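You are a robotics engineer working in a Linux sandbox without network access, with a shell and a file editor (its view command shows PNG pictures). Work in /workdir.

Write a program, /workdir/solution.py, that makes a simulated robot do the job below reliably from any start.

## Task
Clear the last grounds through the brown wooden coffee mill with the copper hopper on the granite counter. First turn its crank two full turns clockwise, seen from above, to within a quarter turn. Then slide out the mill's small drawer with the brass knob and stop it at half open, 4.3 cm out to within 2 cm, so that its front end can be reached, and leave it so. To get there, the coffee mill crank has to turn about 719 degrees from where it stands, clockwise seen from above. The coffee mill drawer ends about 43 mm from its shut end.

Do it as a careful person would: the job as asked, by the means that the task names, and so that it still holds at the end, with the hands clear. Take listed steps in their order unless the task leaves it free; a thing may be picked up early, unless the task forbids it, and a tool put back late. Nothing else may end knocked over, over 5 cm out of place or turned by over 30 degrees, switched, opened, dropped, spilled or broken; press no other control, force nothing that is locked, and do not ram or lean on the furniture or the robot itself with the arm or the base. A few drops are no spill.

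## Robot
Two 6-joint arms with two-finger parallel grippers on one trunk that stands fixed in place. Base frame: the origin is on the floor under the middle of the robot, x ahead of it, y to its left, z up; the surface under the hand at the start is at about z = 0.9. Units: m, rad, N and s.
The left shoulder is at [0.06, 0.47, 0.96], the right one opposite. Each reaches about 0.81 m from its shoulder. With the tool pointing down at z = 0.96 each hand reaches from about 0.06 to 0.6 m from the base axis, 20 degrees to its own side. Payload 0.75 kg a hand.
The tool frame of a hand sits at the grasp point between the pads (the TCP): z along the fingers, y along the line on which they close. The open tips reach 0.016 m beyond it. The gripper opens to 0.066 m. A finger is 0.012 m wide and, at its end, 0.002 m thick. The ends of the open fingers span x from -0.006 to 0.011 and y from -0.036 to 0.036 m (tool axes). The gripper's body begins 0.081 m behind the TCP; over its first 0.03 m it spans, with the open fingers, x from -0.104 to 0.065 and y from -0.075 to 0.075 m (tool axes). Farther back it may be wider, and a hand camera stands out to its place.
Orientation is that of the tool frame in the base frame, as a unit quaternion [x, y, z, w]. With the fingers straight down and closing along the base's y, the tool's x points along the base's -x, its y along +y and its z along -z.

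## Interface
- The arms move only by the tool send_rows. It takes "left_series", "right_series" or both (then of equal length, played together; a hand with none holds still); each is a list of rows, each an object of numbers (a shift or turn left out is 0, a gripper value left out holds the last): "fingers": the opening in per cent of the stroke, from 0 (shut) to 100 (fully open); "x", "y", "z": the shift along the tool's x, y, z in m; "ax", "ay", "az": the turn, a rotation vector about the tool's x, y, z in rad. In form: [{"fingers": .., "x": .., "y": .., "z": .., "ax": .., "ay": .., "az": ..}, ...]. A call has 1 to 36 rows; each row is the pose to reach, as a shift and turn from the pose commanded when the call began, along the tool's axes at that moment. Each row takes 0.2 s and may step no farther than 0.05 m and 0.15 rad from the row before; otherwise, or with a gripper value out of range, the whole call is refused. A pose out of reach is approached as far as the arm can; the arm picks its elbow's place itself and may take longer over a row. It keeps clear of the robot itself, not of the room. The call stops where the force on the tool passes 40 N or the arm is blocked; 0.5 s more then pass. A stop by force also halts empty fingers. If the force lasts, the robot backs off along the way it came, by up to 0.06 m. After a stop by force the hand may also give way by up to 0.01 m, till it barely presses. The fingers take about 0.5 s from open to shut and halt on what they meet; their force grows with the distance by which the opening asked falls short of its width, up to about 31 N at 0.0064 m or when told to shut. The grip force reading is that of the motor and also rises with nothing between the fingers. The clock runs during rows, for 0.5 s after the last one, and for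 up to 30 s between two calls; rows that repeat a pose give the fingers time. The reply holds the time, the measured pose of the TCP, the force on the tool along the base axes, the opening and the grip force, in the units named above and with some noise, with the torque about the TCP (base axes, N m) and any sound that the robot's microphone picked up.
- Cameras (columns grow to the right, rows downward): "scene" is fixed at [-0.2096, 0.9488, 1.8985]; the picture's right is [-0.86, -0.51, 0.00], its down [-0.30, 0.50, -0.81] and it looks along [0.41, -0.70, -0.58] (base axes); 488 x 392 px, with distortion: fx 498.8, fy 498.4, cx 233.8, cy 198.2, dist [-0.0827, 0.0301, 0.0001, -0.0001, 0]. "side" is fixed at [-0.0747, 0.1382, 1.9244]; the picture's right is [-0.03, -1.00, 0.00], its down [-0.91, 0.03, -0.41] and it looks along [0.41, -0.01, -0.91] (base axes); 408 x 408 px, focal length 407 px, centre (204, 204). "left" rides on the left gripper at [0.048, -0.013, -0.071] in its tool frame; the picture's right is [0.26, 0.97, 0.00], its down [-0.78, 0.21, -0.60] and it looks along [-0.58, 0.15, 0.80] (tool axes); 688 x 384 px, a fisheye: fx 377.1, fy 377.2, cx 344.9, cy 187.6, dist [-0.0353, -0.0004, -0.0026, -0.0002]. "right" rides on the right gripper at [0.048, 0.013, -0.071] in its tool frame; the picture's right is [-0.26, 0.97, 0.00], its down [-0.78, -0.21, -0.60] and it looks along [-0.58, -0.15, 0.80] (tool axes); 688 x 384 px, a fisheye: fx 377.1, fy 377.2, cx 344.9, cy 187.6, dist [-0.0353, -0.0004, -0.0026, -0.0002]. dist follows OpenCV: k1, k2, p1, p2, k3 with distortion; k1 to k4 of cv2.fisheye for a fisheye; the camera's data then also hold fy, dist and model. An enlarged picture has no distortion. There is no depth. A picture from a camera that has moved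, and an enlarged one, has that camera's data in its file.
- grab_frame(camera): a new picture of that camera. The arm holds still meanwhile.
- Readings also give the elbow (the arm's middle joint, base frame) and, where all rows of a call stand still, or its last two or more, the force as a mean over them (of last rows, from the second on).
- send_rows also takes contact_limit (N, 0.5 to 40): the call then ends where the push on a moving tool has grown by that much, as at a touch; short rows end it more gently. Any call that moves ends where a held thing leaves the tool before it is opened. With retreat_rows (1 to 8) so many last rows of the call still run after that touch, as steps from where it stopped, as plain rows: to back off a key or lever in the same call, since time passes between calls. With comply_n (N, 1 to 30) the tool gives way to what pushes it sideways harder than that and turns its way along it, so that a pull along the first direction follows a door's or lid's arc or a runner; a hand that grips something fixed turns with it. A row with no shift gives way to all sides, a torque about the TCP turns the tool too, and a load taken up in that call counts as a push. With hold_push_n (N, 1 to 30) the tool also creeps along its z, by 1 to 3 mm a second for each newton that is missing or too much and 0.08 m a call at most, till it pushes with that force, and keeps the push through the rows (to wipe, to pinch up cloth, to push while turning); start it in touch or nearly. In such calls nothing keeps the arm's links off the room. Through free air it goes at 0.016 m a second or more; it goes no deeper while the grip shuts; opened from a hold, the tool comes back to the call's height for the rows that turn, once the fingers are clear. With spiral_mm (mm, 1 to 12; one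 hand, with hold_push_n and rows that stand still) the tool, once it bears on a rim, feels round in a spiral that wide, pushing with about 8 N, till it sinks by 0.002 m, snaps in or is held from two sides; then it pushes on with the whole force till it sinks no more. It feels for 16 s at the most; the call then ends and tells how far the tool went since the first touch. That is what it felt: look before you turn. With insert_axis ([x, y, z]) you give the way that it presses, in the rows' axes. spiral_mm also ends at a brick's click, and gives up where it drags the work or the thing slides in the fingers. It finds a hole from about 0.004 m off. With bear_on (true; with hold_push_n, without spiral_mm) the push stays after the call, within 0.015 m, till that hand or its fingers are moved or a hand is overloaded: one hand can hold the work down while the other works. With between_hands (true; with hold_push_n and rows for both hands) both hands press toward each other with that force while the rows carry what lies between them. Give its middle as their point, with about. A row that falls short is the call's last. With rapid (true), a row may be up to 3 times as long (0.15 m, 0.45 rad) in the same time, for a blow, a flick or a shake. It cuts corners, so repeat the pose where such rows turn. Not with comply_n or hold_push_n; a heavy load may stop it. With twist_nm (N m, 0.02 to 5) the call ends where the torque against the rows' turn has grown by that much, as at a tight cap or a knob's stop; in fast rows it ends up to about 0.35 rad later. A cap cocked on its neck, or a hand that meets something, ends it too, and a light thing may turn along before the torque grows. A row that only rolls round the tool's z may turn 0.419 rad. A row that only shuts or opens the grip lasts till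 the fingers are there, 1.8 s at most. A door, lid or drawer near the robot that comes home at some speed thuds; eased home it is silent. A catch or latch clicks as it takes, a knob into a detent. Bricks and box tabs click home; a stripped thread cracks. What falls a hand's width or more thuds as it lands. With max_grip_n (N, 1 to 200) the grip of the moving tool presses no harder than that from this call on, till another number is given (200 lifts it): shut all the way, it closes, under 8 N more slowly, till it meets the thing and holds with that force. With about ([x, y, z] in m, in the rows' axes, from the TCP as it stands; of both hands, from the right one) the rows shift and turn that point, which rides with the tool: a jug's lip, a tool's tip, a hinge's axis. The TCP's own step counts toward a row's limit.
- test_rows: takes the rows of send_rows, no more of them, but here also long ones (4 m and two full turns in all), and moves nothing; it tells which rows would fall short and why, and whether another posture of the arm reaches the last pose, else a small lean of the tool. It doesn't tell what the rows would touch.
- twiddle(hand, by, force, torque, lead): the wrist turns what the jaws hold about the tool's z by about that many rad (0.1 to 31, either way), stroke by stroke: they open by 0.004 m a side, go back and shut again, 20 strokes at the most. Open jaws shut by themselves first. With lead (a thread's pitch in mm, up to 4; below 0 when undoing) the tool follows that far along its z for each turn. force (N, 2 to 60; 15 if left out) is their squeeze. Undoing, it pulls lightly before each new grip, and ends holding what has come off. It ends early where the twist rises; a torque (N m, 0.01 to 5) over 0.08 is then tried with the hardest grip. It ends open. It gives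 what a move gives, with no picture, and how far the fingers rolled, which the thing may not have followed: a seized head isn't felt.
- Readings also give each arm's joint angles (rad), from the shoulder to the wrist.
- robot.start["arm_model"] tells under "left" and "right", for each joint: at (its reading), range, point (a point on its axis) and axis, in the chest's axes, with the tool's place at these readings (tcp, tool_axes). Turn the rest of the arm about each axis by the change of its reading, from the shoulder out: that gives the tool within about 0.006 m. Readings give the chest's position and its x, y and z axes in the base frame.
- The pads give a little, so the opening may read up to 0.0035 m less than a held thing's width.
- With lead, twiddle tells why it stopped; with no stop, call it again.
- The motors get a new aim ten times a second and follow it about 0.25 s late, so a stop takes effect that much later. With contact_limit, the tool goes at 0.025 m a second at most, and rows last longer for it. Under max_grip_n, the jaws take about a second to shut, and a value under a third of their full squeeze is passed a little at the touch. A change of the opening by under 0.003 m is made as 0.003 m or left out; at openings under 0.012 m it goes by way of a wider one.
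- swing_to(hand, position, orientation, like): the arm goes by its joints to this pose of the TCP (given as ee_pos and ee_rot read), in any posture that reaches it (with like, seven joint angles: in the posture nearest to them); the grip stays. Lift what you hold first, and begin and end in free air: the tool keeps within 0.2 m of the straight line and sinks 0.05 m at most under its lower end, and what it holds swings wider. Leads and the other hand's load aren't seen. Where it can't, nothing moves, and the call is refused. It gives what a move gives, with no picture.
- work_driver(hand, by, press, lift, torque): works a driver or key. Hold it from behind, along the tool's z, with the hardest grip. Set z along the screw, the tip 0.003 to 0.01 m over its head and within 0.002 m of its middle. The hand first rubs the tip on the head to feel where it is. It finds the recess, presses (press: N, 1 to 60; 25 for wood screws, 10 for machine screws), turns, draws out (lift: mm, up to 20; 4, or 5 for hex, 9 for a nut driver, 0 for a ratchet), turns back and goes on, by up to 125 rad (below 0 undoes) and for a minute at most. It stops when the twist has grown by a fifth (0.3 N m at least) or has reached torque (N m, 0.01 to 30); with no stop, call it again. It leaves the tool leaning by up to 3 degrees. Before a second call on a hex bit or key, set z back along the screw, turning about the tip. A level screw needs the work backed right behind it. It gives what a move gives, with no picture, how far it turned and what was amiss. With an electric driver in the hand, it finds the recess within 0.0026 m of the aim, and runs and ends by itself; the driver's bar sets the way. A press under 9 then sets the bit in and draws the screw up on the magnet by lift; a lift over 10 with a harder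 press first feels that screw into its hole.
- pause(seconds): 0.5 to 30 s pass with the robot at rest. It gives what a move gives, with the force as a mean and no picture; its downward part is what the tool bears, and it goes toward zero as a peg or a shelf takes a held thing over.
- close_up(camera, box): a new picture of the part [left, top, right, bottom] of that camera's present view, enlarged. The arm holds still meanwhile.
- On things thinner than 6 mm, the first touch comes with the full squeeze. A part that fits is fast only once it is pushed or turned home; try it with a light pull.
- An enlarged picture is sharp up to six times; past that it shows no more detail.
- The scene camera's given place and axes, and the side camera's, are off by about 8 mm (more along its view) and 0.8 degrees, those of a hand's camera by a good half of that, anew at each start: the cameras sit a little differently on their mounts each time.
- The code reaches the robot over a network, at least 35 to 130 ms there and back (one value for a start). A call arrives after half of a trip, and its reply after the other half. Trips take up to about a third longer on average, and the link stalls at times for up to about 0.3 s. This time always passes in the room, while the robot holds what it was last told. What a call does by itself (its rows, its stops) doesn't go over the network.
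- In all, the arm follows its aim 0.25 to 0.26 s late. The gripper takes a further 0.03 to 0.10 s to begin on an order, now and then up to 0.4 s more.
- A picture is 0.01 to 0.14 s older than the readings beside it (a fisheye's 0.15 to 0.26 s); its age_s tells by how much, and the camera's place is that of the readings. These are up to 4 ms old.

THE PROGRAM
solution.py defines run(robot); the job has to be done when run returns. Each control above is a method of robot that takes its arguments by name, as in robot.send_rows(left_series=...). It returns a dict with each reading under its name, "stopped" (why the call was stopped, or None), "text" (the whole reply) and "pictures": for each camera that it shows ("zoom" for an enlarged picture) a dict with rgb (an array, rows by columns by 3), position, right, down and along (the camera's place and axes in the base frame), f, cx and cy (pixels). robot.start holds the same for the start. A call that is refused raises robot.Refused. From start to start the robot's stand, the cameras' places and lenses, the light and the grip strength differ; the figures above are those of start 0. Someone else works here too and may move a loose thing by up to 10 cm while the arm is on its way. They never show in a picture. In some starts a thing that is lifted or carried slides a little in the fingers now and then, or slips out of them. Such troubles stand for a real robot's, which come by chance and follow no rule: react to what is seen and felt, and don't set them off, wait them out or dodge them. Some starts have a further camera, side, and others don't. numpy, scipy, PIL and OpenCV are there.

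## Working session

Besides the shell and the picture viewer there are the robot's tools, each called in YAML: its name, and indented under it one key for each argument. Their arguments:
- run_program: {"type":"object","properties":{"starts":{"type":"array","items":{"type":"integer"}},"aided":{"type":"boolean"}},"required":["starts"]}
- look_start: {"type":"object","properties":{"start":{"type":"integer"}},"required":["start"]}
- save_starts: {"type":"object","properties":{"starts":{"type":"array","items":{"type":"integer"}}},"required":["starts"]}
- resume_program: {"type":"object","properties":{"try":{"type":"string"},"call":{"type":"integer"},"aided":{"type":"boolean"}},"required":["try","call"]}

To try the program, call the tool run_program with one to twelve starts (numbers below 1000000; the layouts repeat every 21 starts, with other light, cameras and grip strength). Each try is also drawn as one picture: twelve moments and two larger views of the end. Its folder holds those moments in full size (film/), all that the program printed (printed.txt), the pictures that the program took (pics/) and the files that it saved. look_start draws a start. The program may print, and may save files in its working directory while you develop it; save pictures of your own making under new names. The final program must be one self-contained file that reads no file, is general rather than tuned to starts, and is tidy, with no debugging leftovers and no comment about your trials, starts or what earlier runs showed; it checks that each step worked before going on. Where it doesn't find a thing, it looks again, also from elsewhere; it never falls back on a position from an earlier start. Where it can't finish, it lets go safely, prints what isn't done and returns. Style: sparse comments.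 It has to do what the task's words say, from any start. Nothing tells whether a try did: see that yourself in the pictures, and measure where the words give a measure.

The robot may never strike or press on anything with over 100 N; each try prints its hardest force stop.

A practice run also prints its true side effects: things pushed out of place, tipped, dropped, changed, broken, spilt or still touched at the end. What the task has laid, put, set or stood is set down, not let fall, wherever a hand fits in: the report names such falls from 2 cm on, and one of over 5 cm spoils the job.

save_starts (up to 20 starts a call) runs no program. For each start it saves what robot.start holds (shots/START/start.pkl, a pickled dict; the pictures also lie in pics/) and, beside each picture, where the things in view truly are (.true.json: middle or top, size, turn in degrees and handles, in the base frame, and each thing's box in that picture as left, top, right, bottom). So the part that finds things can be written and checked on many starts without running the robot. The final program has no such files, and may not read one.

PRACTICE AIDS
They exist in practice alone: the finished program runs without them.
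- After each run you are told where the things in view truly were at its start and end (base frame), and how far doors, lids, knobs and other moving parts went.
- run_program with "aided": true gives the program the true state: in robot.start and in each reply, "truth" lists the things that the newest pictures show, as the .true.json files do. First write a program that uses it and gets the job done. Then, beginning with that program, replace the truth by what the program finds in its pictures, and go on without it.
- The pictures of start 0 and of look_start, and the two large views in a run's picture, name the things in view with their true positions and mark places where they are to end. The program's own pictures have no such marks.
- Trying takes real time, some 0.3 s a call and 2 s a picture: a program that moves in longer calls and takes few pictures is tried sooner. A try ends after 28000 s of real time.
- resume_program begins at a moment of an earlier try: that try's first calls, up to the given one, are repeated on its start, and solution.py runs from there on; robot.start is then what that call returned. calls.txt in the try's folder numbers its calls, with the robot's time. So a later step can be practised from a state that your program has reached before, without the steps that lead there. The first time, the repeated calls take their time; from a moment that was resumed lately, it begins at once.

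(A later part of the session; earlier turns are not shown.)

View /workdir/runs/011_start246149/film.png

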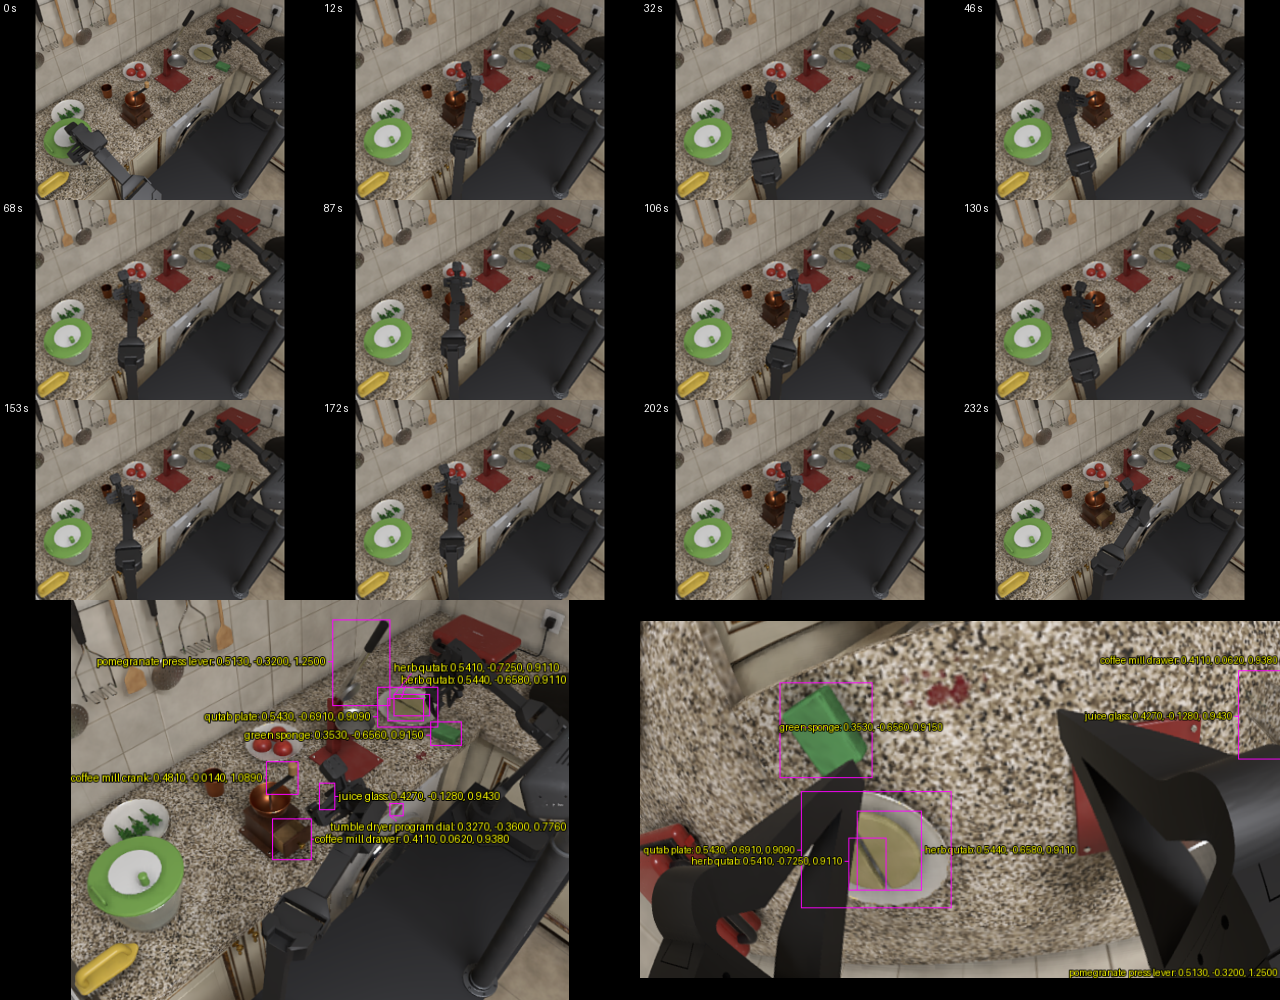

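run_program:
  starts: [417953,269778,816976,253820,404013,635539,542552,84816,27424,854363]

```text
start 417953: the program ran to its end; ended at 212 s after 184 calls; force stops 0; side effects: none; picture: runs/012_start417953/film.png
truly, at the start (base frame, m): coffee mill crank middle [0.484, -0.022, 1.089], turned to 1.0 degrees (shut 0.0, open 360.0); coffee mill drawer middle [0.466, 0.055, 0.938], slid to 0.0 (shut 0.0, open 0.085); pomegranate press lever middle [0.49, -0.33, 1.25], turned to -0.0 degrees (shut 0.0, open 65.0); herb spinner crank middle [0.582, 0.444, 1.053], turned to -0.0 degrees (shut 0.0, open 360.0); green sponge middle [0.301, -0.65, 0.915]; herb spinner lid middle [0.59, 0.444, 1.039], turned to -0.0 degrees (shut 0.0, open 100.0); scrubbing brush middle [0.511, 0.627, 0.942], turned -97.0 degrees; herb spinner basket middle [0.59, 0.443, 0.955], turned to -0.0 degrees (shut 0.0, open 360.0); herb spinner middle [0.59, 0.443, 0.965], turned 173.0 degrees; herb qutab middle [0.491, -0.669, 0.911]; qutab plate middle [0.487, -0.702, 0.909], turned 173.0 degrees; tumble dryer program dial middle [0.301, -0.354, 0.776], turned to -0.0 degrees (shut 0.0, open 315.0); herb qutab middle [0.482, -0.736, 0.911]; juice glass middle [0.422, -0.131, 0.943], turned 173.0 degrees
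truly, at the end (base frame, m): coffee mill crank middle [0.487, -0.022, 1.089], turned to 718.9 degrees (shut 0.0, open 360.0); coffee mill drawer middle [0.423, 0.06, 0.938], slid to 0.0425 (shut 0.0, open 0.085); pomegranate press lever middle [0.49, -0.33, 1.25], turned to -0.0 degrees (shut 0.0, open 65.0); green sponge middle [0.301, -0.65, 0.915]; juice glass middle [0.422, -0.131, 0.943], turned 173.0 degrees; herb qutab middle [0.491, -0.669, 0.911]; qutab plate middle [0.487, -0.702, 0.909], turned 173.0 degrees; tumble dryer program dial middle [0.301, -0.354, 0.776], turned to -0.0 degrees (shut 0.0, open 315.0); herb qutab middle [0.482, -0.736, 0.911]
truly, parts that move: coffee mill crank turns from 0 (shut) to 360 (open) degrees: 1 at the start, 0.9 to 718.9 on the way, 718.9 at the end; coffee mill drawer slides from 0 (shut) to 85 (open) mm: 0 at the start, 0 to 42.5 on the way, 42.5 at the end; pomegranate press lever turns from 0 (shut) to 65 (open) degrees: -0 at the start, -0 to -0 on the way, -0 at the end; herb spinner crank turns from 0 (shut) to 360 (open) degrees: -0 at the start, -0 to -0 on the way, -0 at the end; herb spinner lid turns from 0 (shut) to 100 (open) degrees: -0 at the start, -0 to -0 on the way, -0 at the end; herb spinner basket turns from 0 (shut) to 360 (open) degrees: -0 at the start, -0 to -0 on the way, -0 at the end; tumble dryer program dial turns from 0 (shut) to 315 (open) degrees: -0 at the start, -0 to -0 on the way, -0 at the end; tumble dryer water tank slides from 0 (shut) to 200 (open) mm: 0 at the start, 0 to 0 on the way, 0 at the end
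Crank turned 719 degrees, drawer out 42 mm.

start 269778: the program ran to its end; ended at 206 s after 158 calls; force stops 0; side effects: none; picture: runs/012_start269778/film.png
truly, at the start (base frame, m): coffee mill crank middle [0.439, -0.008, 1.089], turned to 1.0 degrees (shut 0.0, open 360.0); coffee mill drawer middle [0.408, 0.065, 0.938], slid to 0.0 (shut 0.0, open 0.085); herb spinner crank middle [0.457, 0.468, 1.053], turned to -0.0 degrees (shut 0.0, open 360.0); herb spinner lid middle [0.465, 0.47, 1.039], turned to -0.0 degrees (shut 0.0, open 100.0); herb spinner basket middle [0.466, 0.469, 0.955], turned to -0.0 degrees (shut 0.0, open 360.0); herb spinner middle [0.466, 0.469, 0.965], turned -177.0 degrees; pomegranate press lever middle [0.496, -0.311, 1.25], turned to -0.0 degrees (shut 0.0, open 65.0); scrubbing brush middle [0.357, 0.637, 0.942], turned -87.0 degrees; green sponge middle [0.363, -0.658, 0.915]; herb qutab middle [0.553, -0.645, 0.911]; qutab plate middle [0.555, -0.678, 0.909], turned -177.0 degrees; juice glass middle [0.396, -0.126, 0.943], turned -177.0 degrees; herb qutab middle [0.556, -0.712, 0.911]
truly, at the end (base frame, m): coffee mill crank middle [0.443, -0.007, 1.089], turned to 718.0 degrees (shut 0.0, open 360.0); coffee mill drawer middle [0.365, 0.063, 0.938], slid to 0.0424 (shut 0.0, open 0.085); pomegranate press lever middle [0.496, -0.311, 1.25], turned to -0.0 degrees (shut 0.0, open 65.0); green sponge middle [0.363, -0.658, 0.915]; juice glass middle [0.396, -0.126, 0.943], turned -177.0 degrees; herb qutab middle [0.553, -0.645, 0.911]; qutab plate middle [0.555, -0.678, 0.909], turned -177.0 degrees; herb qutab middle [0.556, -0.712, 0.911]
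truly, parts that move: coffee mill crank turns from 0 (shut) to 360 (open) degrees: 1 at the start, 1 to 718 on the way, 718 at the end; coffee mill drawer slides from 0 (shut) to 85 (open) mm: 0 at the start, 0 to 42.4 on the way, 42.4 at the end; herb spinner crank turns from 0 (shut) to 360 (open) degrees: -0 at the start, -0 to -0 on the way, -0 at the end; herb spinner lid turns from 0 (shut) to 100 (open) degrees: -0 at the start, -0 to -0 on the way, -0 at the end; herb spinner basket turns from 0 (shut) to 360 (open) degrees: -0 at the start, -0 to -0 on the way, -0 at the end; pomegranate press lever turns from 0 (shut) to 65 (open) degrees: -0 at the start, -0 to -0 on the way, -0 at the end; tumble dryer water tank slides from 0 (shut) to 200 (open) mm: 0 at the start, 0 to 0 on the way, 0 at the end
Crank turned 717 degrees, drawer out 43 mm.

start 816976: the program ran to its end; ended at 199 s after 147 calls; force stops 0; side effects: none; picture: runs/012_start816976/film.png
truly, at the start (base frame, m): coffee mill crank middle [0.449, 0.013, 1.089], turned to 1.0 degrees (shut 0.0, open 360.0); coffee mill drawer middle [0.417, 0.085, 0.938], slid to 0.0 (shut 0.0, open 0.085); herb spinner crank middle [0.463, 0.489, 1.053], turned to -0.0 degrees (shut 0.0, open 360.0); herb spinner lid middle [0.471, 0.49, 1.039], turned to -0.0 degrees (shut 0.0, open 100.0); herb spinner middle [0.471, 0.489, 0.965], turned -177.0 degrees; pomegranate press lever middle [0.509, -0.29, 1.25], turned to -0.0 degrees (shut 0.0, open 65.0); scrubbing brush middle [0.361, 0.656, 0.942], turned -87.0 degrees; green sponge middle [0.379, -0.638, 0.915]; herb qutab middle [0.569, -0.623, 0.911]; tumble dryer program dial middle [0.327, -0.346, 0.776], turned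 to -0.0 degrees (shut 0.0, open 315.0); qutab plate middle [0.571, -0.657, 0.909], turned -177.0 degrees; herb qutab middle [0.572, -0.69, 0.911]; juice glass middle [0.407, -0.106, 0.943], turned -177.0 degrees
truly, at the end (base frame, m): coffee mill crank middle [0.454, 0.013, 1.089], turned to 717.2 degrees (shut 0.0, open 360.0); coffee mill drawer middle [0.373, 0.083, 0.938], slid to 0.0445 (shut 0.0, open 0.085); pomegranate press lever middle [0.509, -0.29, 1.25], turned to -0.0 degrees (shut 0.0, open 65.0); green sponge middle [0.379, -0.638, 0.915]; juice glass middle [0.407, -0.106, 0.943], turned -177.0 degrees; herb qutab middle [0.569, -0.623, 0.911]; qutab plate middle [0.571, -0.657, 0.909], turned -177.0 degrees; herb qutab middle [0.572, -0.69, 0.911]
truly, parts that move: coffee mill crank turns from 0 (shut) to 360 (open) degrees: 1 at the start, 1 to 717.3 on the way, 717.2 at the end; coffee mill drawer slides from 0 (shut) to 85 (open) mm: 0 at the start, 0 to 44.5 on the way, 44.5 at the end; herb spinner crank turns from 0 (shut) to 360 (open) degrees: -0 at the start, -0 to -0 on the way, -0 at the end; herb spinner lid turns from 0 (shut) to 100 (open) degrees: -0 at the start, -0 to -0 on the way, -0 at the end; pomegranate press lever turns from 0 (shut) to 65 (open) degrees: -0 at the start, -0 to -0 on the way, -0 at the end; tumble dryer program dial turns from 0 (shut) to 315 (open) degrees: -0 at the start, -0 to -0 on the way, -0 at the end; tumble dryer water tank slides from 0 (shut) to 200 (open) mm: 0 at the start, 0 to 0 on the way, 0 at the end; herb spinner basket turns from 0 (shut) to 360 (open) degrees: -0 at the start, -0 to -0 on the way, -0 at the end
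Crank turned 717 degrees, drawer out 45 mm.

start 253820: the program ran to its end; ended at 218 s after 199 calls; force stops 0; side effects: none; picture: runs/012_start253820/film.png
truly, at the start (base frame, m): coffee mill crank middle [0.494, 0.012, 1.089], turned to 1.0 degrees (shut 0.0, open 360.0); coffee mill drawer middle [0.475, 0.089, 0.938], slid to 0.0 (shut 0.0, open 0.085); pomegranate press lever middle [0.499, -0.297, 1.25], turned to -0.0 degrees (shut 0.0, open 65.0); green sponge middle [0.309, -0.616, 0.915]; herb spinner crank middle [0.593, 0.478, 1.053], turned to -0.0 degrees (shut 0.0, open 360.0); herb spinner lid middle [0.601, 0.478, 1.039], turned to -0.0 degrees (shut 0.0, open 100.0); herb qutab middle [0.499, -0.636, 0.911]; herb spinner basket middle [0.601, 0.477, 0.955], turned to -0.0 degrees (shut 0.0, open 360.0); herb spinner middle [0.601, 0.477, 0.965], turned 173.0 degrees; scrubbing brush middle [0.522, 0.661, 0.942], turned -97.0 degrees; qutab plate middle [0.494, -0.669, 0.909], turned 173.0 degrees; herb qutab middle [0.49, -0.702, 0.911]
truly, at the end (base frame, m): coffee mill crank middle [0.494, 0.012, 1.089], turned to 720.9 degrees (shut 0.0, open 360.0); coffee mill drawer middle [0.432, 0.094, 0.938], slid to 0.0433 (shut 0.0, open 0.085); pomegranate press lever middle [0.499, -0.297, 1.25], turned to -0.0 degrees (shut 0.0, open 65.0); green sponge middle [0.309, -0.616, 0.915]; juice glass middle [0.432, -0.097, 0.943], turned 173.0 degrees; herb qutab middle [0.499, -0.636, 0.911]; qutab plate middle [0.494, -0.669, 0.909], turned 173.0 degrees; herb qutab middle [0.49, -0.702, 0.911]
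truly, parts that move: coffee mill crank turns from 0 (shut) to 360 (open) degrees: 1 at the start, 1 to 720.9 on the way, 720.9 at the end; coffee mill drawer slides from 0 (shut) to 85 (open) mm: 0 at the start, 0 to 43.3 on the way, 43.3 at the end; pomegranate press lever turns from 0 (shut) to 65 (open) degrees: -0 at the start, -0 to -0 on the way, -0 at the end; herb spinner crank turns from 0 (shut) to 360 (open) degrees: -0 at the start, -0 to -0 on the way, -0 at the end; herb spinner lid turns from 0 (shut) to 100 (open) degrees: -0 at the start, -0 to -0 on the way, -0 at the end; herb spinner basket turns from 0 (shut) to 360 (open) degrees: -0 at the start, -0 to -0 on the way, -0 at the end
Crank turned 719 degrees, drawer out 44 mm.

start 404013: the program ran to its end; ended at 204 s after 151 calls; force stops 0; side effects: none; picture: runs/012_start404013/film.png
truly, at the start (base frame, m): coffee mill crank middle [0.464, 0.075, 1.089], turned to 1.0 degrees (shut 0.0, open 360.0); coffee mill drawer middle [0.441, 0.151, 0.938], slid to 0.0 (shut 0.0, open 0.085); green sponge middle [0.324, -0.564, 0.915]; pomegranate press lever middle [0.491, -0.232, 1.25], turned to -0.0 degrees (shut 0.0, open 65.0); herb qutab middle [0.514, -0.57, 0.911]; qutab plate middle [0.512, -0.604, 0.909], turned 177.0 degrees; juice glass middle [0.41, -0.038, 0.943], turned 177.0 degrees; herb qutab middle [0.51, -0.637, 0.911]; tumble dryer program dial middle [0.304, -0.268, 0.776], turned to -0.0 degrees (shut 0.0, open 315.0)
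truly, at the end (base frame, m): coffee mill crank middle [0.462, 0.075, 1.089], turned to 723.0 degrees (shut 0.0, open 360.0); coffee mill drawer middle [0.398, 0.153, 0.938], slid to 0.0426 (shut 0.0, open 0.085); green sponge middle [0.324, -0.564, 0.915]; pomegranate press lever middle [0.491, -0.232, 1.25], turned to -0.0 degrees (shut 0.0, open 65.0); juice glass middle [0.41, -0.038, 0.943], turned 177.0 degrees; herb qutab middle [0.514, -0.57, 0.911]; qutab plate middle [0.512, -0.604, 0.909], turned 177.0 degrees; herb qutab middle [0.51, -0.637, 0.911]; tumble dryer program dial middle [0.304, -0.268, 0.776], turned to -0.0 degrees (shut 0.0, open 315.0)
truly, parts that move: coffee mill crank turns from 0 (shut) to 360 (open) degrees: 1 at the start, 1 to 723 on the way, 723 at the end; coffee mill drawer slides from 0 (shut) to 85 (open) mm: 0 at the start, 0 to 42.6 on the way, 42.6 at the end; pomegranate press lever turns from 0 (shut) to 65 (open) degrees: -0 at the start, -0 to -0 on the way, -0 at the end; tumble dryer program dial turns from 0 (shut) to 315 (open) degrees: -0 at the start, -0 to -0 on the way, -0 at the end; tumble dryer water tank slides from 0 (shut) to 200 (open) mm: 0 at the start, 0 to 0 on the way, 0 at the end; herb spinner crank turns from 0 (shut) to 360 (open) degrees: -0 at the start, -0 to -0 on the way, -0 at the end; herb spinner lid turns from 0 (shut) to 100 (open) degrees: -0 at the start, -0 to -0 on the way, -0 at the end; herb spinner basket turns from 0 (shut) to 360 (open) degrees: -0 at the start, -0 to -0 on the way, -0 at the end
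Crank turned 722 degrees, drawer out 44 mm.

start 635539: the program ran to its end; ended at 215 s after 160 calls; force stops 0; side effects: none; picture: runs/012_start635539/film.png
truly, at the start (base frame, m): coffee mill crank middle [0.476, 0.04, 1.089], turned to 1.0 degrees (shut 0.0, open 360.0); coffee mill drawer middle [0.457, 0.117, 0.938], slid to 0.0 (shut 0.0, open 0.085); green sponge middle [0.294, -0.589, 0.915]; pomegranate press lever middle [0.482, -0.269, 1.25], turned to -0.0 degrees (shut 0.0, open 65.0); herb qutab middle [0.484, -0.607, 0.911]; qutab plate middle [0.48, -0.641, 0.909], turned 173.0 degrees; herb qutab middle [0.475, -0.674, 0.911]; juice glass middle [0.414, -0.07, 0.943], turned 173.0 degrees; tumble dryer program dial middle [0.294, -0.292, 0.776], turned to -0.0 degrees (shut 0.0, open 315.0)
truly, at the end (base frame, m): coffee mill crank middle [0.478, 0.04, 1.089], turned to 719.4 degrees (shut 0.0, open 360.0); coffee mill drawer middle [0.413, 0.122, 0.938], slid to 0.0437 (shut 0.0, open 0.085); green sponge middle [0.294, -0.589, 0.915]; pomegranate press lever middle [0.482, -0.269, 1.25], turned to -0.0 degrees (shut 0.0, open 65.0); juice glass middle [0.414, -0.07, 0.943], turned 173.0 degrees; herb qutab middle [0.484, -0.607, 0.911]; qutab plate middle [0.48, -0.641, 0.909], turned 173.0 degrees; herb qutab middle [0.475, -0.674, 0.911]
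truly, parts that move: coffee mill crank turns from 0 (shut) to 360 (open) degrees: 1 at the start, 1 to 719.4 on the way, 719.4 at the end; coffee mill drawer slides from 0 (shut) to 85 (open) mm: 0 at the start, 0 to 43.7 on the way, 43.7 at the end; pomegranate press lever turns from 0 (shut) to 65 (open) degrees: -0 at the start, -0 to -0 on the way, -0 at the end; tumble dryer program dial turns from 0 (shut) to 315 (open) degrees: -0 at the start, -0 to -0 on the way, -0 at the end; tumble dryer water tank slides from 0 (shut) to 200 (open) mm: 0 at the start, 0 to 0 on the way, 0 at the end; herb spinner crank turns from 0 (shut) to 360 (open) degrees: -0 at the start, -0 to -0 on the way, -0 at the end; herb spinner lid turns from 0 (shut) to 100 (open) degrees: -0 at the start, -0 to -0 on the way, -0 at the end; herb spinner basket turns from 0 (shut) to 360 (open) degrees: -0 at the start, -0 to -0 on the way, -0 at the end
Crank turned 718 degrees, drawer out 45 mm.

start 542552: the program ran to its end; ended at 214 s after 164 calls; force stops 0; side effects: none; picture: runs/012_start542552/film.png
truly, at the start (base frame, m): coffee mill crank middle [0.465, 0.027, 1.089], turned to 1.0 degrees (shut 0.0, open 360.0); coffee mill drawer middle [0.435, 0.1, 0.938], slid to 0.0 (shut 0.0, open 0.085); herb spinner crank middle [0.489, 0.502, 1.053], turned to -0.0 degrees (shut 0.0, open 360.0); herb spinner lid middle [0.497, 0.504, 1.039], turned to -0.0 degrees (shut 0.0, open 100.0); herb spinner basket middle [0.497, 0.503, 0.955], turned to -0.0 degrees (shut 0.0, open 360.0); herb spinner middle [0.497, 0.503, 0.965], turned -178.0 degrees; green sponge middle [0.383, -0.623, 0.915]; pomegranate press lever middle [0.519, -0.277,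 1.25], turned to -0.0 degrees (shut 0.0, open 65.0); scrubbing brush middle [0.39, 0.672, 0.942], turned -88.0 degrees; herb qutab middle [0.573, -0.612, 0.911]; tumble dryer program dial middle [0.336, -0.329, 0.776], turned to -0.0 degrees (shut 0.0, open 315.0); qutab plate middle [0.574, -0.645, 0.909], turned -178.0 degrees; herb qutab middle [0.575, -0.679, 0.911]
truly, at the end (base frame, m): coffee mill crank middle [0.466, 0.027, 1.089], turned to 720.2 degrees (shut 0.0, open 360.0); coffee mill drawer middle [0.394, 0.098, 0.938], slid to 0.041 (shut 0.0, open 0.085); green sponge middle [0.383, -0.623, 0.915]; pomegranate press lever middle [0.519, -0.277, 1.25], turned to -0.0 degrees (shut 0.0, open 65.0); juice glass middle [0.421, -0.091, 0.943], turned -178.0 degrees; herb qutab middle [0.573, -0.612, 0.911]; tumble dryer program dial middle [0.336, -0.329, 0.776], turned to -0.0 degrees (shut 0.0, open 315.0); qutab plate middle [0.574, -0.645, 0.909], turned -178.0 degrees; herb qutab middle [0.575, -0.679, 0.911]
truly, parts that move: coffee mill crank turns from 0 (shut) to 360 (open) degrees: 1 at the start, 1 to 720.2 on the way, 720.2 at the end; coffee mill drawer slides from 0 (shut) to 85 (open) mm: 0 at the start, 0 to 41 on the way, 41 at the end; herb spinner crank turns from 0 (shut) to 360 (open) degrees: -0 at the start, -0 to -0 on the way, -0 at the end; herb spinner lid turns from 0 (shut) to 100 (open) degrees: -0 at the start, -0 to -0 on the way, -0 at the end; herb spinner basket turns from 0 (shut) to 360 (open) degrees: -0 at the start, -0 to -0 on the way, -0 at the end; pomegranate press lever turns from 0 (shut) to 65 (open) degrees: -0 at the start, -0 to -0 on the way, -0 at the end; tumble dryer program dial turns from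 0 (shut) to 315 (open) degrees: -0 at the start, -0 to -0 on the way, -0 at the end; tumble dryer water tank slides from 0 (shut) to 200 (open) mm: 0 at the start, 0 to 0 on the way, 0 at the end
Crank turned 719 degrees, drawer out 41 mm.

start 84816: the program ran to its end; ended at 210 s after 161 calls; force stops 0; side effects: none; picture: runs/012_start84816/film.png
truly, at the start (base frame, m): coffee mill crank middle [0.453, 0.052, 1.089], turned to 1.0 degrees (shut 0.0, open 360.0); coffee mill drawer middle [0.417, 0.123, 0.938], slid to 0.0 (shut 0.0, open 0.085); green sponge middle [0.417, -0.601, 0.915]; pomegranate press lever middle [0.529, -0.247, 1.25], turned to -0.0 degrees (shut 0.0, open 65.0); juice glass middle [0.417, -0.068, 0.943], turned -174.0 degrees; herb qutab middle [0.606, -0.576, 0.911]; tumble dryer program dial middle [0.35, -0.312, 0.776], turned to -0.0 degrees (shut 0.0, open 315.0); qutab plate middle [0.61, -0.61, 0.909], turned -174.0 degrees; herb qutab middle [0.613, -0.643, 0.911]
truly, at the end (base frame, m): coffee mill crank middle [0.458, 0.053, 1.089], turned to 717.1 degrees (shut 0.0, open 360.0); coffee mill drawer middle [0.374, 0.118, 0.938], slid to 0.0434 (shut 0.0, open 0.085); green sponge middle [0.417, -0.601, 0.915]; juice glass middle [0.417, -0.068, 0.943], turned -174.0 degrees; pomegranate press lever middle [0.529, -0.247, 1.25], turned to -0.0 degrees (shut 0.0, open 65.0); herb qutab middle [0.606, -0.576, 0.911]; tumble dryer program dial middle [0.35, -0.312, 0.776], turned to -0.0 degrees (shut 0.0, open 315.0); qutab plate middle [0.61, -0.61, 0.909], turned -174.0 degrees; herb qutab middle [0.613, -0.643, 0.911]
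truly, parts that move: coffee mill crank turns from 0 (shut) to 360 (open) degrees: 1 at the start, 1 to 717.1 on the way, 717.1 at the end; coffee mill drawer slides from 0 (shut) to 85 (open) mm: 0 at the start, 0 to 43.5 on the way, 43.4 at the end; pomegranate press lever turns from 0 (shut) to 65 (open) degrees: -0 at the start, -0 to -0 on the way, -0 at the end; tumble dryer program dial turns from 0 (shut) to 315 (open) degrees: -0 at the start, -0 to -0 on the way, -0 at the end; tumble dryer water tank slides from 0 (shut) to 200 (open) mm: 0 at the start, 0 to 0 on the way, 0 at the end; herb spinner crank turns from 0 (shut) to 360 (open) degrees: -0 at the start, -0 to -0 on the way, -0 at the end; herb spinner lid turns from 0 (shut) to 100 (open) degrees: -0 at the start, -0 to -0 on the way, -0 at the end; herb spinner basket turns from 0 (shut) to 360 (open) degrees: -0 at the start, -0 to -0 on the way, -0 at the end
Crank turned 716 degrees, drawer out 43 mm.

start 27424: the program ran to its end; ended at 200 s after 155 calls; force stops 0; side effects: none; picture: runs/012_start27424/film.png
truly, at the start (base frame, m): coffee mill crank middle [0.498, 0.109, 1.089], turned to 1.0 degrees (shut 0.0, open 360.0); coffee mill drawer middle [0.463, 0.181, 0.938], slid to 0.0 (shut 0.0, open 0.085); green sponge middle [0.449, -0.543, 0.915]; pomegranate press lever middle [0.567, -0.191, 1.25], turned to -0.0 degrees (shut 0.0, open 65.0); domed griddle dial middle [0.171, -0.791, 0.934], turned to 0.0 degrees (shut 0.0, open 150.0); juice glass middle [0.46, -0.01, 0.943], turned -175.0 degrees; herb qutab middle [0.638, -0.523, 0.911]; qutab plate middle [0.641, -0.556, 0.909], turned -175.0 degrees; herb qutab middle [0.644, -0.589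, 0.911]; tumble dryer program dial middle [0.387, -0.253, 0.776], turned to -0.0 degrees (shut 0.0, open 315.0)
truly, at the end (base frame, m): coffee mill crank middle [0.498, 0.109, 1.089], turned to 720.5 degrees (shut 0.0, open 360.0); coffee mill drawer middle [0.422, 0.177, 0.938], slid to 0.0416 (shut 0.0, open 0.085); green sponge middle [0.449, -0.543, 0.915]; juice glass middle [0.46, -0.01, 0.943], turned -175.0 degrees; pomegranate press lever middle [0.567, -0.191, 1.25], turned to -0.0 degrees (shut 0.0, open 65.0); domed griddle dial middle [0.171, -0.791, 0.934], turned to 0.0 degrees (shut 0.0, open 150.0); herb qutab middle [0.638, -0.523, 0.911]; qutab plate middle [0.641, -0.556, 0.909], turned -175.0 degrees; herb qutab middle [0.644, -0.589, 0.911]; tumble dryer program dial middle [0.387, -0.253, 0.776], turned to -0.0 degrees (shut 0.0, open 315.0)
truly, parts that move: coffee mill crank turns from 0 (shut) to 360 (open) degrees: 1 at the start, 1 to 720.5 on the way, 720.5 at the end; coffee mill drawer slides from 0 (shut) to 85 (open) mm: 0 at the start, 0 to 41.6 on the way, 41.6 at the end; pomegranate press lever turns from 0 (shut) to 65 (open) degrees: -0 at the start, -0 to -0 on the way, -0 at the end; domed griddle dial turns from 0 (shut) to 150 (open) degrees: 0 at the start, 0 to 0 on the way, 0 at the end; tumble dryer program dial turns from 0 (shut) to 315 (open) degrees: -0 at the start, -0 to -0 on the way, -0 at the end; tumble dryer water tank slides from 0 (shut) to 200 (open) mm: 0 at the start, 0 to 0 on the way, 0 at the end; herb spinner lid turns from 0 (shut) to 100 (open) degrees: -0 at the start, -0 to -0 on the way, -0 at the end; herb spinner basket turns from 0 (shut) to 360 (open) degrees: -0 at the start, -0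 to -0 on the way, -0 at the end
Crank turned 719 degrees, drawer out 42 mm.

start 854363: the program ran to its end; ended at 209 s after 168 calls; force stops 0; side effects: none; picture: runs/012_start854363/film.png
truly, at the start (base frame, m): coffee mill crank middle [0.494, 0.055, 1.089], turned to 1.0 degrees (shut 0.0, open 360.0); coffee mill drawer middle [0.463, 0.128, 0.938], slid to 0.0 (shut 0.0, open 0.085); herb spinner crank middle [0.511, 0.531, 1.053], turned to -0.0 degrees (shut 0.0, open 360.0); herb spinner lid middle [0.52, 0.533, 1.039], turned to -0.0 degrees (shut 0.0, open 100.0); green sponge middle [0.421, -0.595, 0.915]; herb spinner basket middle [0.52, 0.532, 0.955], turned to -0.0 degrees (shut 0.0, open 360.0); herb spinner middle [0.52, 0.532, 0.965], turned -177.0 degrees; scrubbing brush middle [0.411, 0.699, 0.942], turned -87.0 degrees; pomegranate press lever middle [0.553, -0.248, 1.25], turned to -0.0 degrees (shut 0.0, open 65.0); herb qutab middle [0.611, -0.581, 0.911]; tumble dryer program dial middle [0.371, -0.303, 0.776], turned to -0.0 degrees (shut 0.0, open 315.0); qutab plate middle [0.612, -0.615, 0.909], turned -177.0 degrees; herb qutab middle [0.614, -0.648, 0.911]
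truly, at the end (base frame, m): coffee mill crank middle [0.493, 0.055, 1.089], turned to 721.7 degrees (shut 0.0, open 360.0); coffee mill drawer middle [0.421, 0.126, 0.938], slid to 0.0425 (shut 0.0, open 0.085); green sponge middle [0.421, -0.595, 0.915]; juice glass middle [0.452, -0.063, 0.943], turned -177.0 degrees; pomegranate press lever middle [0.553, -0.248, 1.25], turned to -0.0 degrees (shut 0.0, open 65.0); herb qutab middle [0.611, -0.581, 0.911]; tumble dryer program dial middle [0.371, -0.303, 0.776], turned to -0.0 degrees (shut 0.0, open 315.0); qutab plate middle [0.612, -0.615, 0.909], turned -177.0 degrees; herb qutab middle [0.614, -0.648, 0.911]
truly, parts that move: coffee mill crank turns from 0 (shut) to 360 (open) degrees: 1 at the start, 1 to 721.7 on the way, 721.7 at the end; coffee mill drawer slides from 0 (shut) to 85 (open) mm: 0 at the start, 0 to 42.5 on the way, 42.5 at the end; herb spinner crank turns from 0 (shut) to 360 (open) degrees: -0 at the start, -0 to -0 on the way, -0 at the end; herb spinner lid turns from 0 (shut) to 100 (open) degrees: -0 at the start, -0 to -0 on the way, -0 at the end; herb spinner basket turns from 0 (shut) to 360 (open) degrees: -0 at the start, -0 to -0 on the way, -0 at the end; pomegranate press lever turns from 0 (shut) to 65 (open) degrees: -0 at the start, -0 to -0 on the way, -0 at the end; tumble dryer program dial turns from 0 (shut) to 315 (open) degrees: -0 at the start, -0 to -0 on the way, -0 at the end; tumble dryer water tank slides from 0 (shut) to 200 (open) mm: 0 at the start, 0 to 0 on the way, 0 at the end
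Crank turned 721 degrees, drawer out 43 mm.
```

```bash
cd /workdir && cmp solution.py runs/012_start854363/solution.py && cmp solution.py runs/011_start467145/solution.py && echo same; grep -nE "truth|open\(|pickle|dbg|imwrite" solution.py; grep -nE "print\(|#" solution.py; wc -l solution.py
```

```text
same
16:# The mill's own frame: origin under the spindle, x out along the drawer, z up.
22:# The hand's pitch and its swing to either side in a stroke; later ones reach farther.
36:# Geometry
105:# Pictures
215:    # Brass mirrors the room, so only its hue marks its rim.
283:        gain[name] = np.where(look["black"] > 0.5, -0.3, gain[name])  # may be hidden by an arm
359:# The arm
403:                self.reach -= 0.005  # a stretched arm reads its own friction as force
483:# The job
679:        print(f"Not done: {', '.join(name for name, _ in steps)} ({trouble}).")
683:        print(f"Not done: clear the hand ({trouble}).")
684:    print(f"Crank turned {np.degrees(job.turned):.0f} degrees, drawer out {1000 * job.drawn:.0f} mm.")
684 solution.py
```

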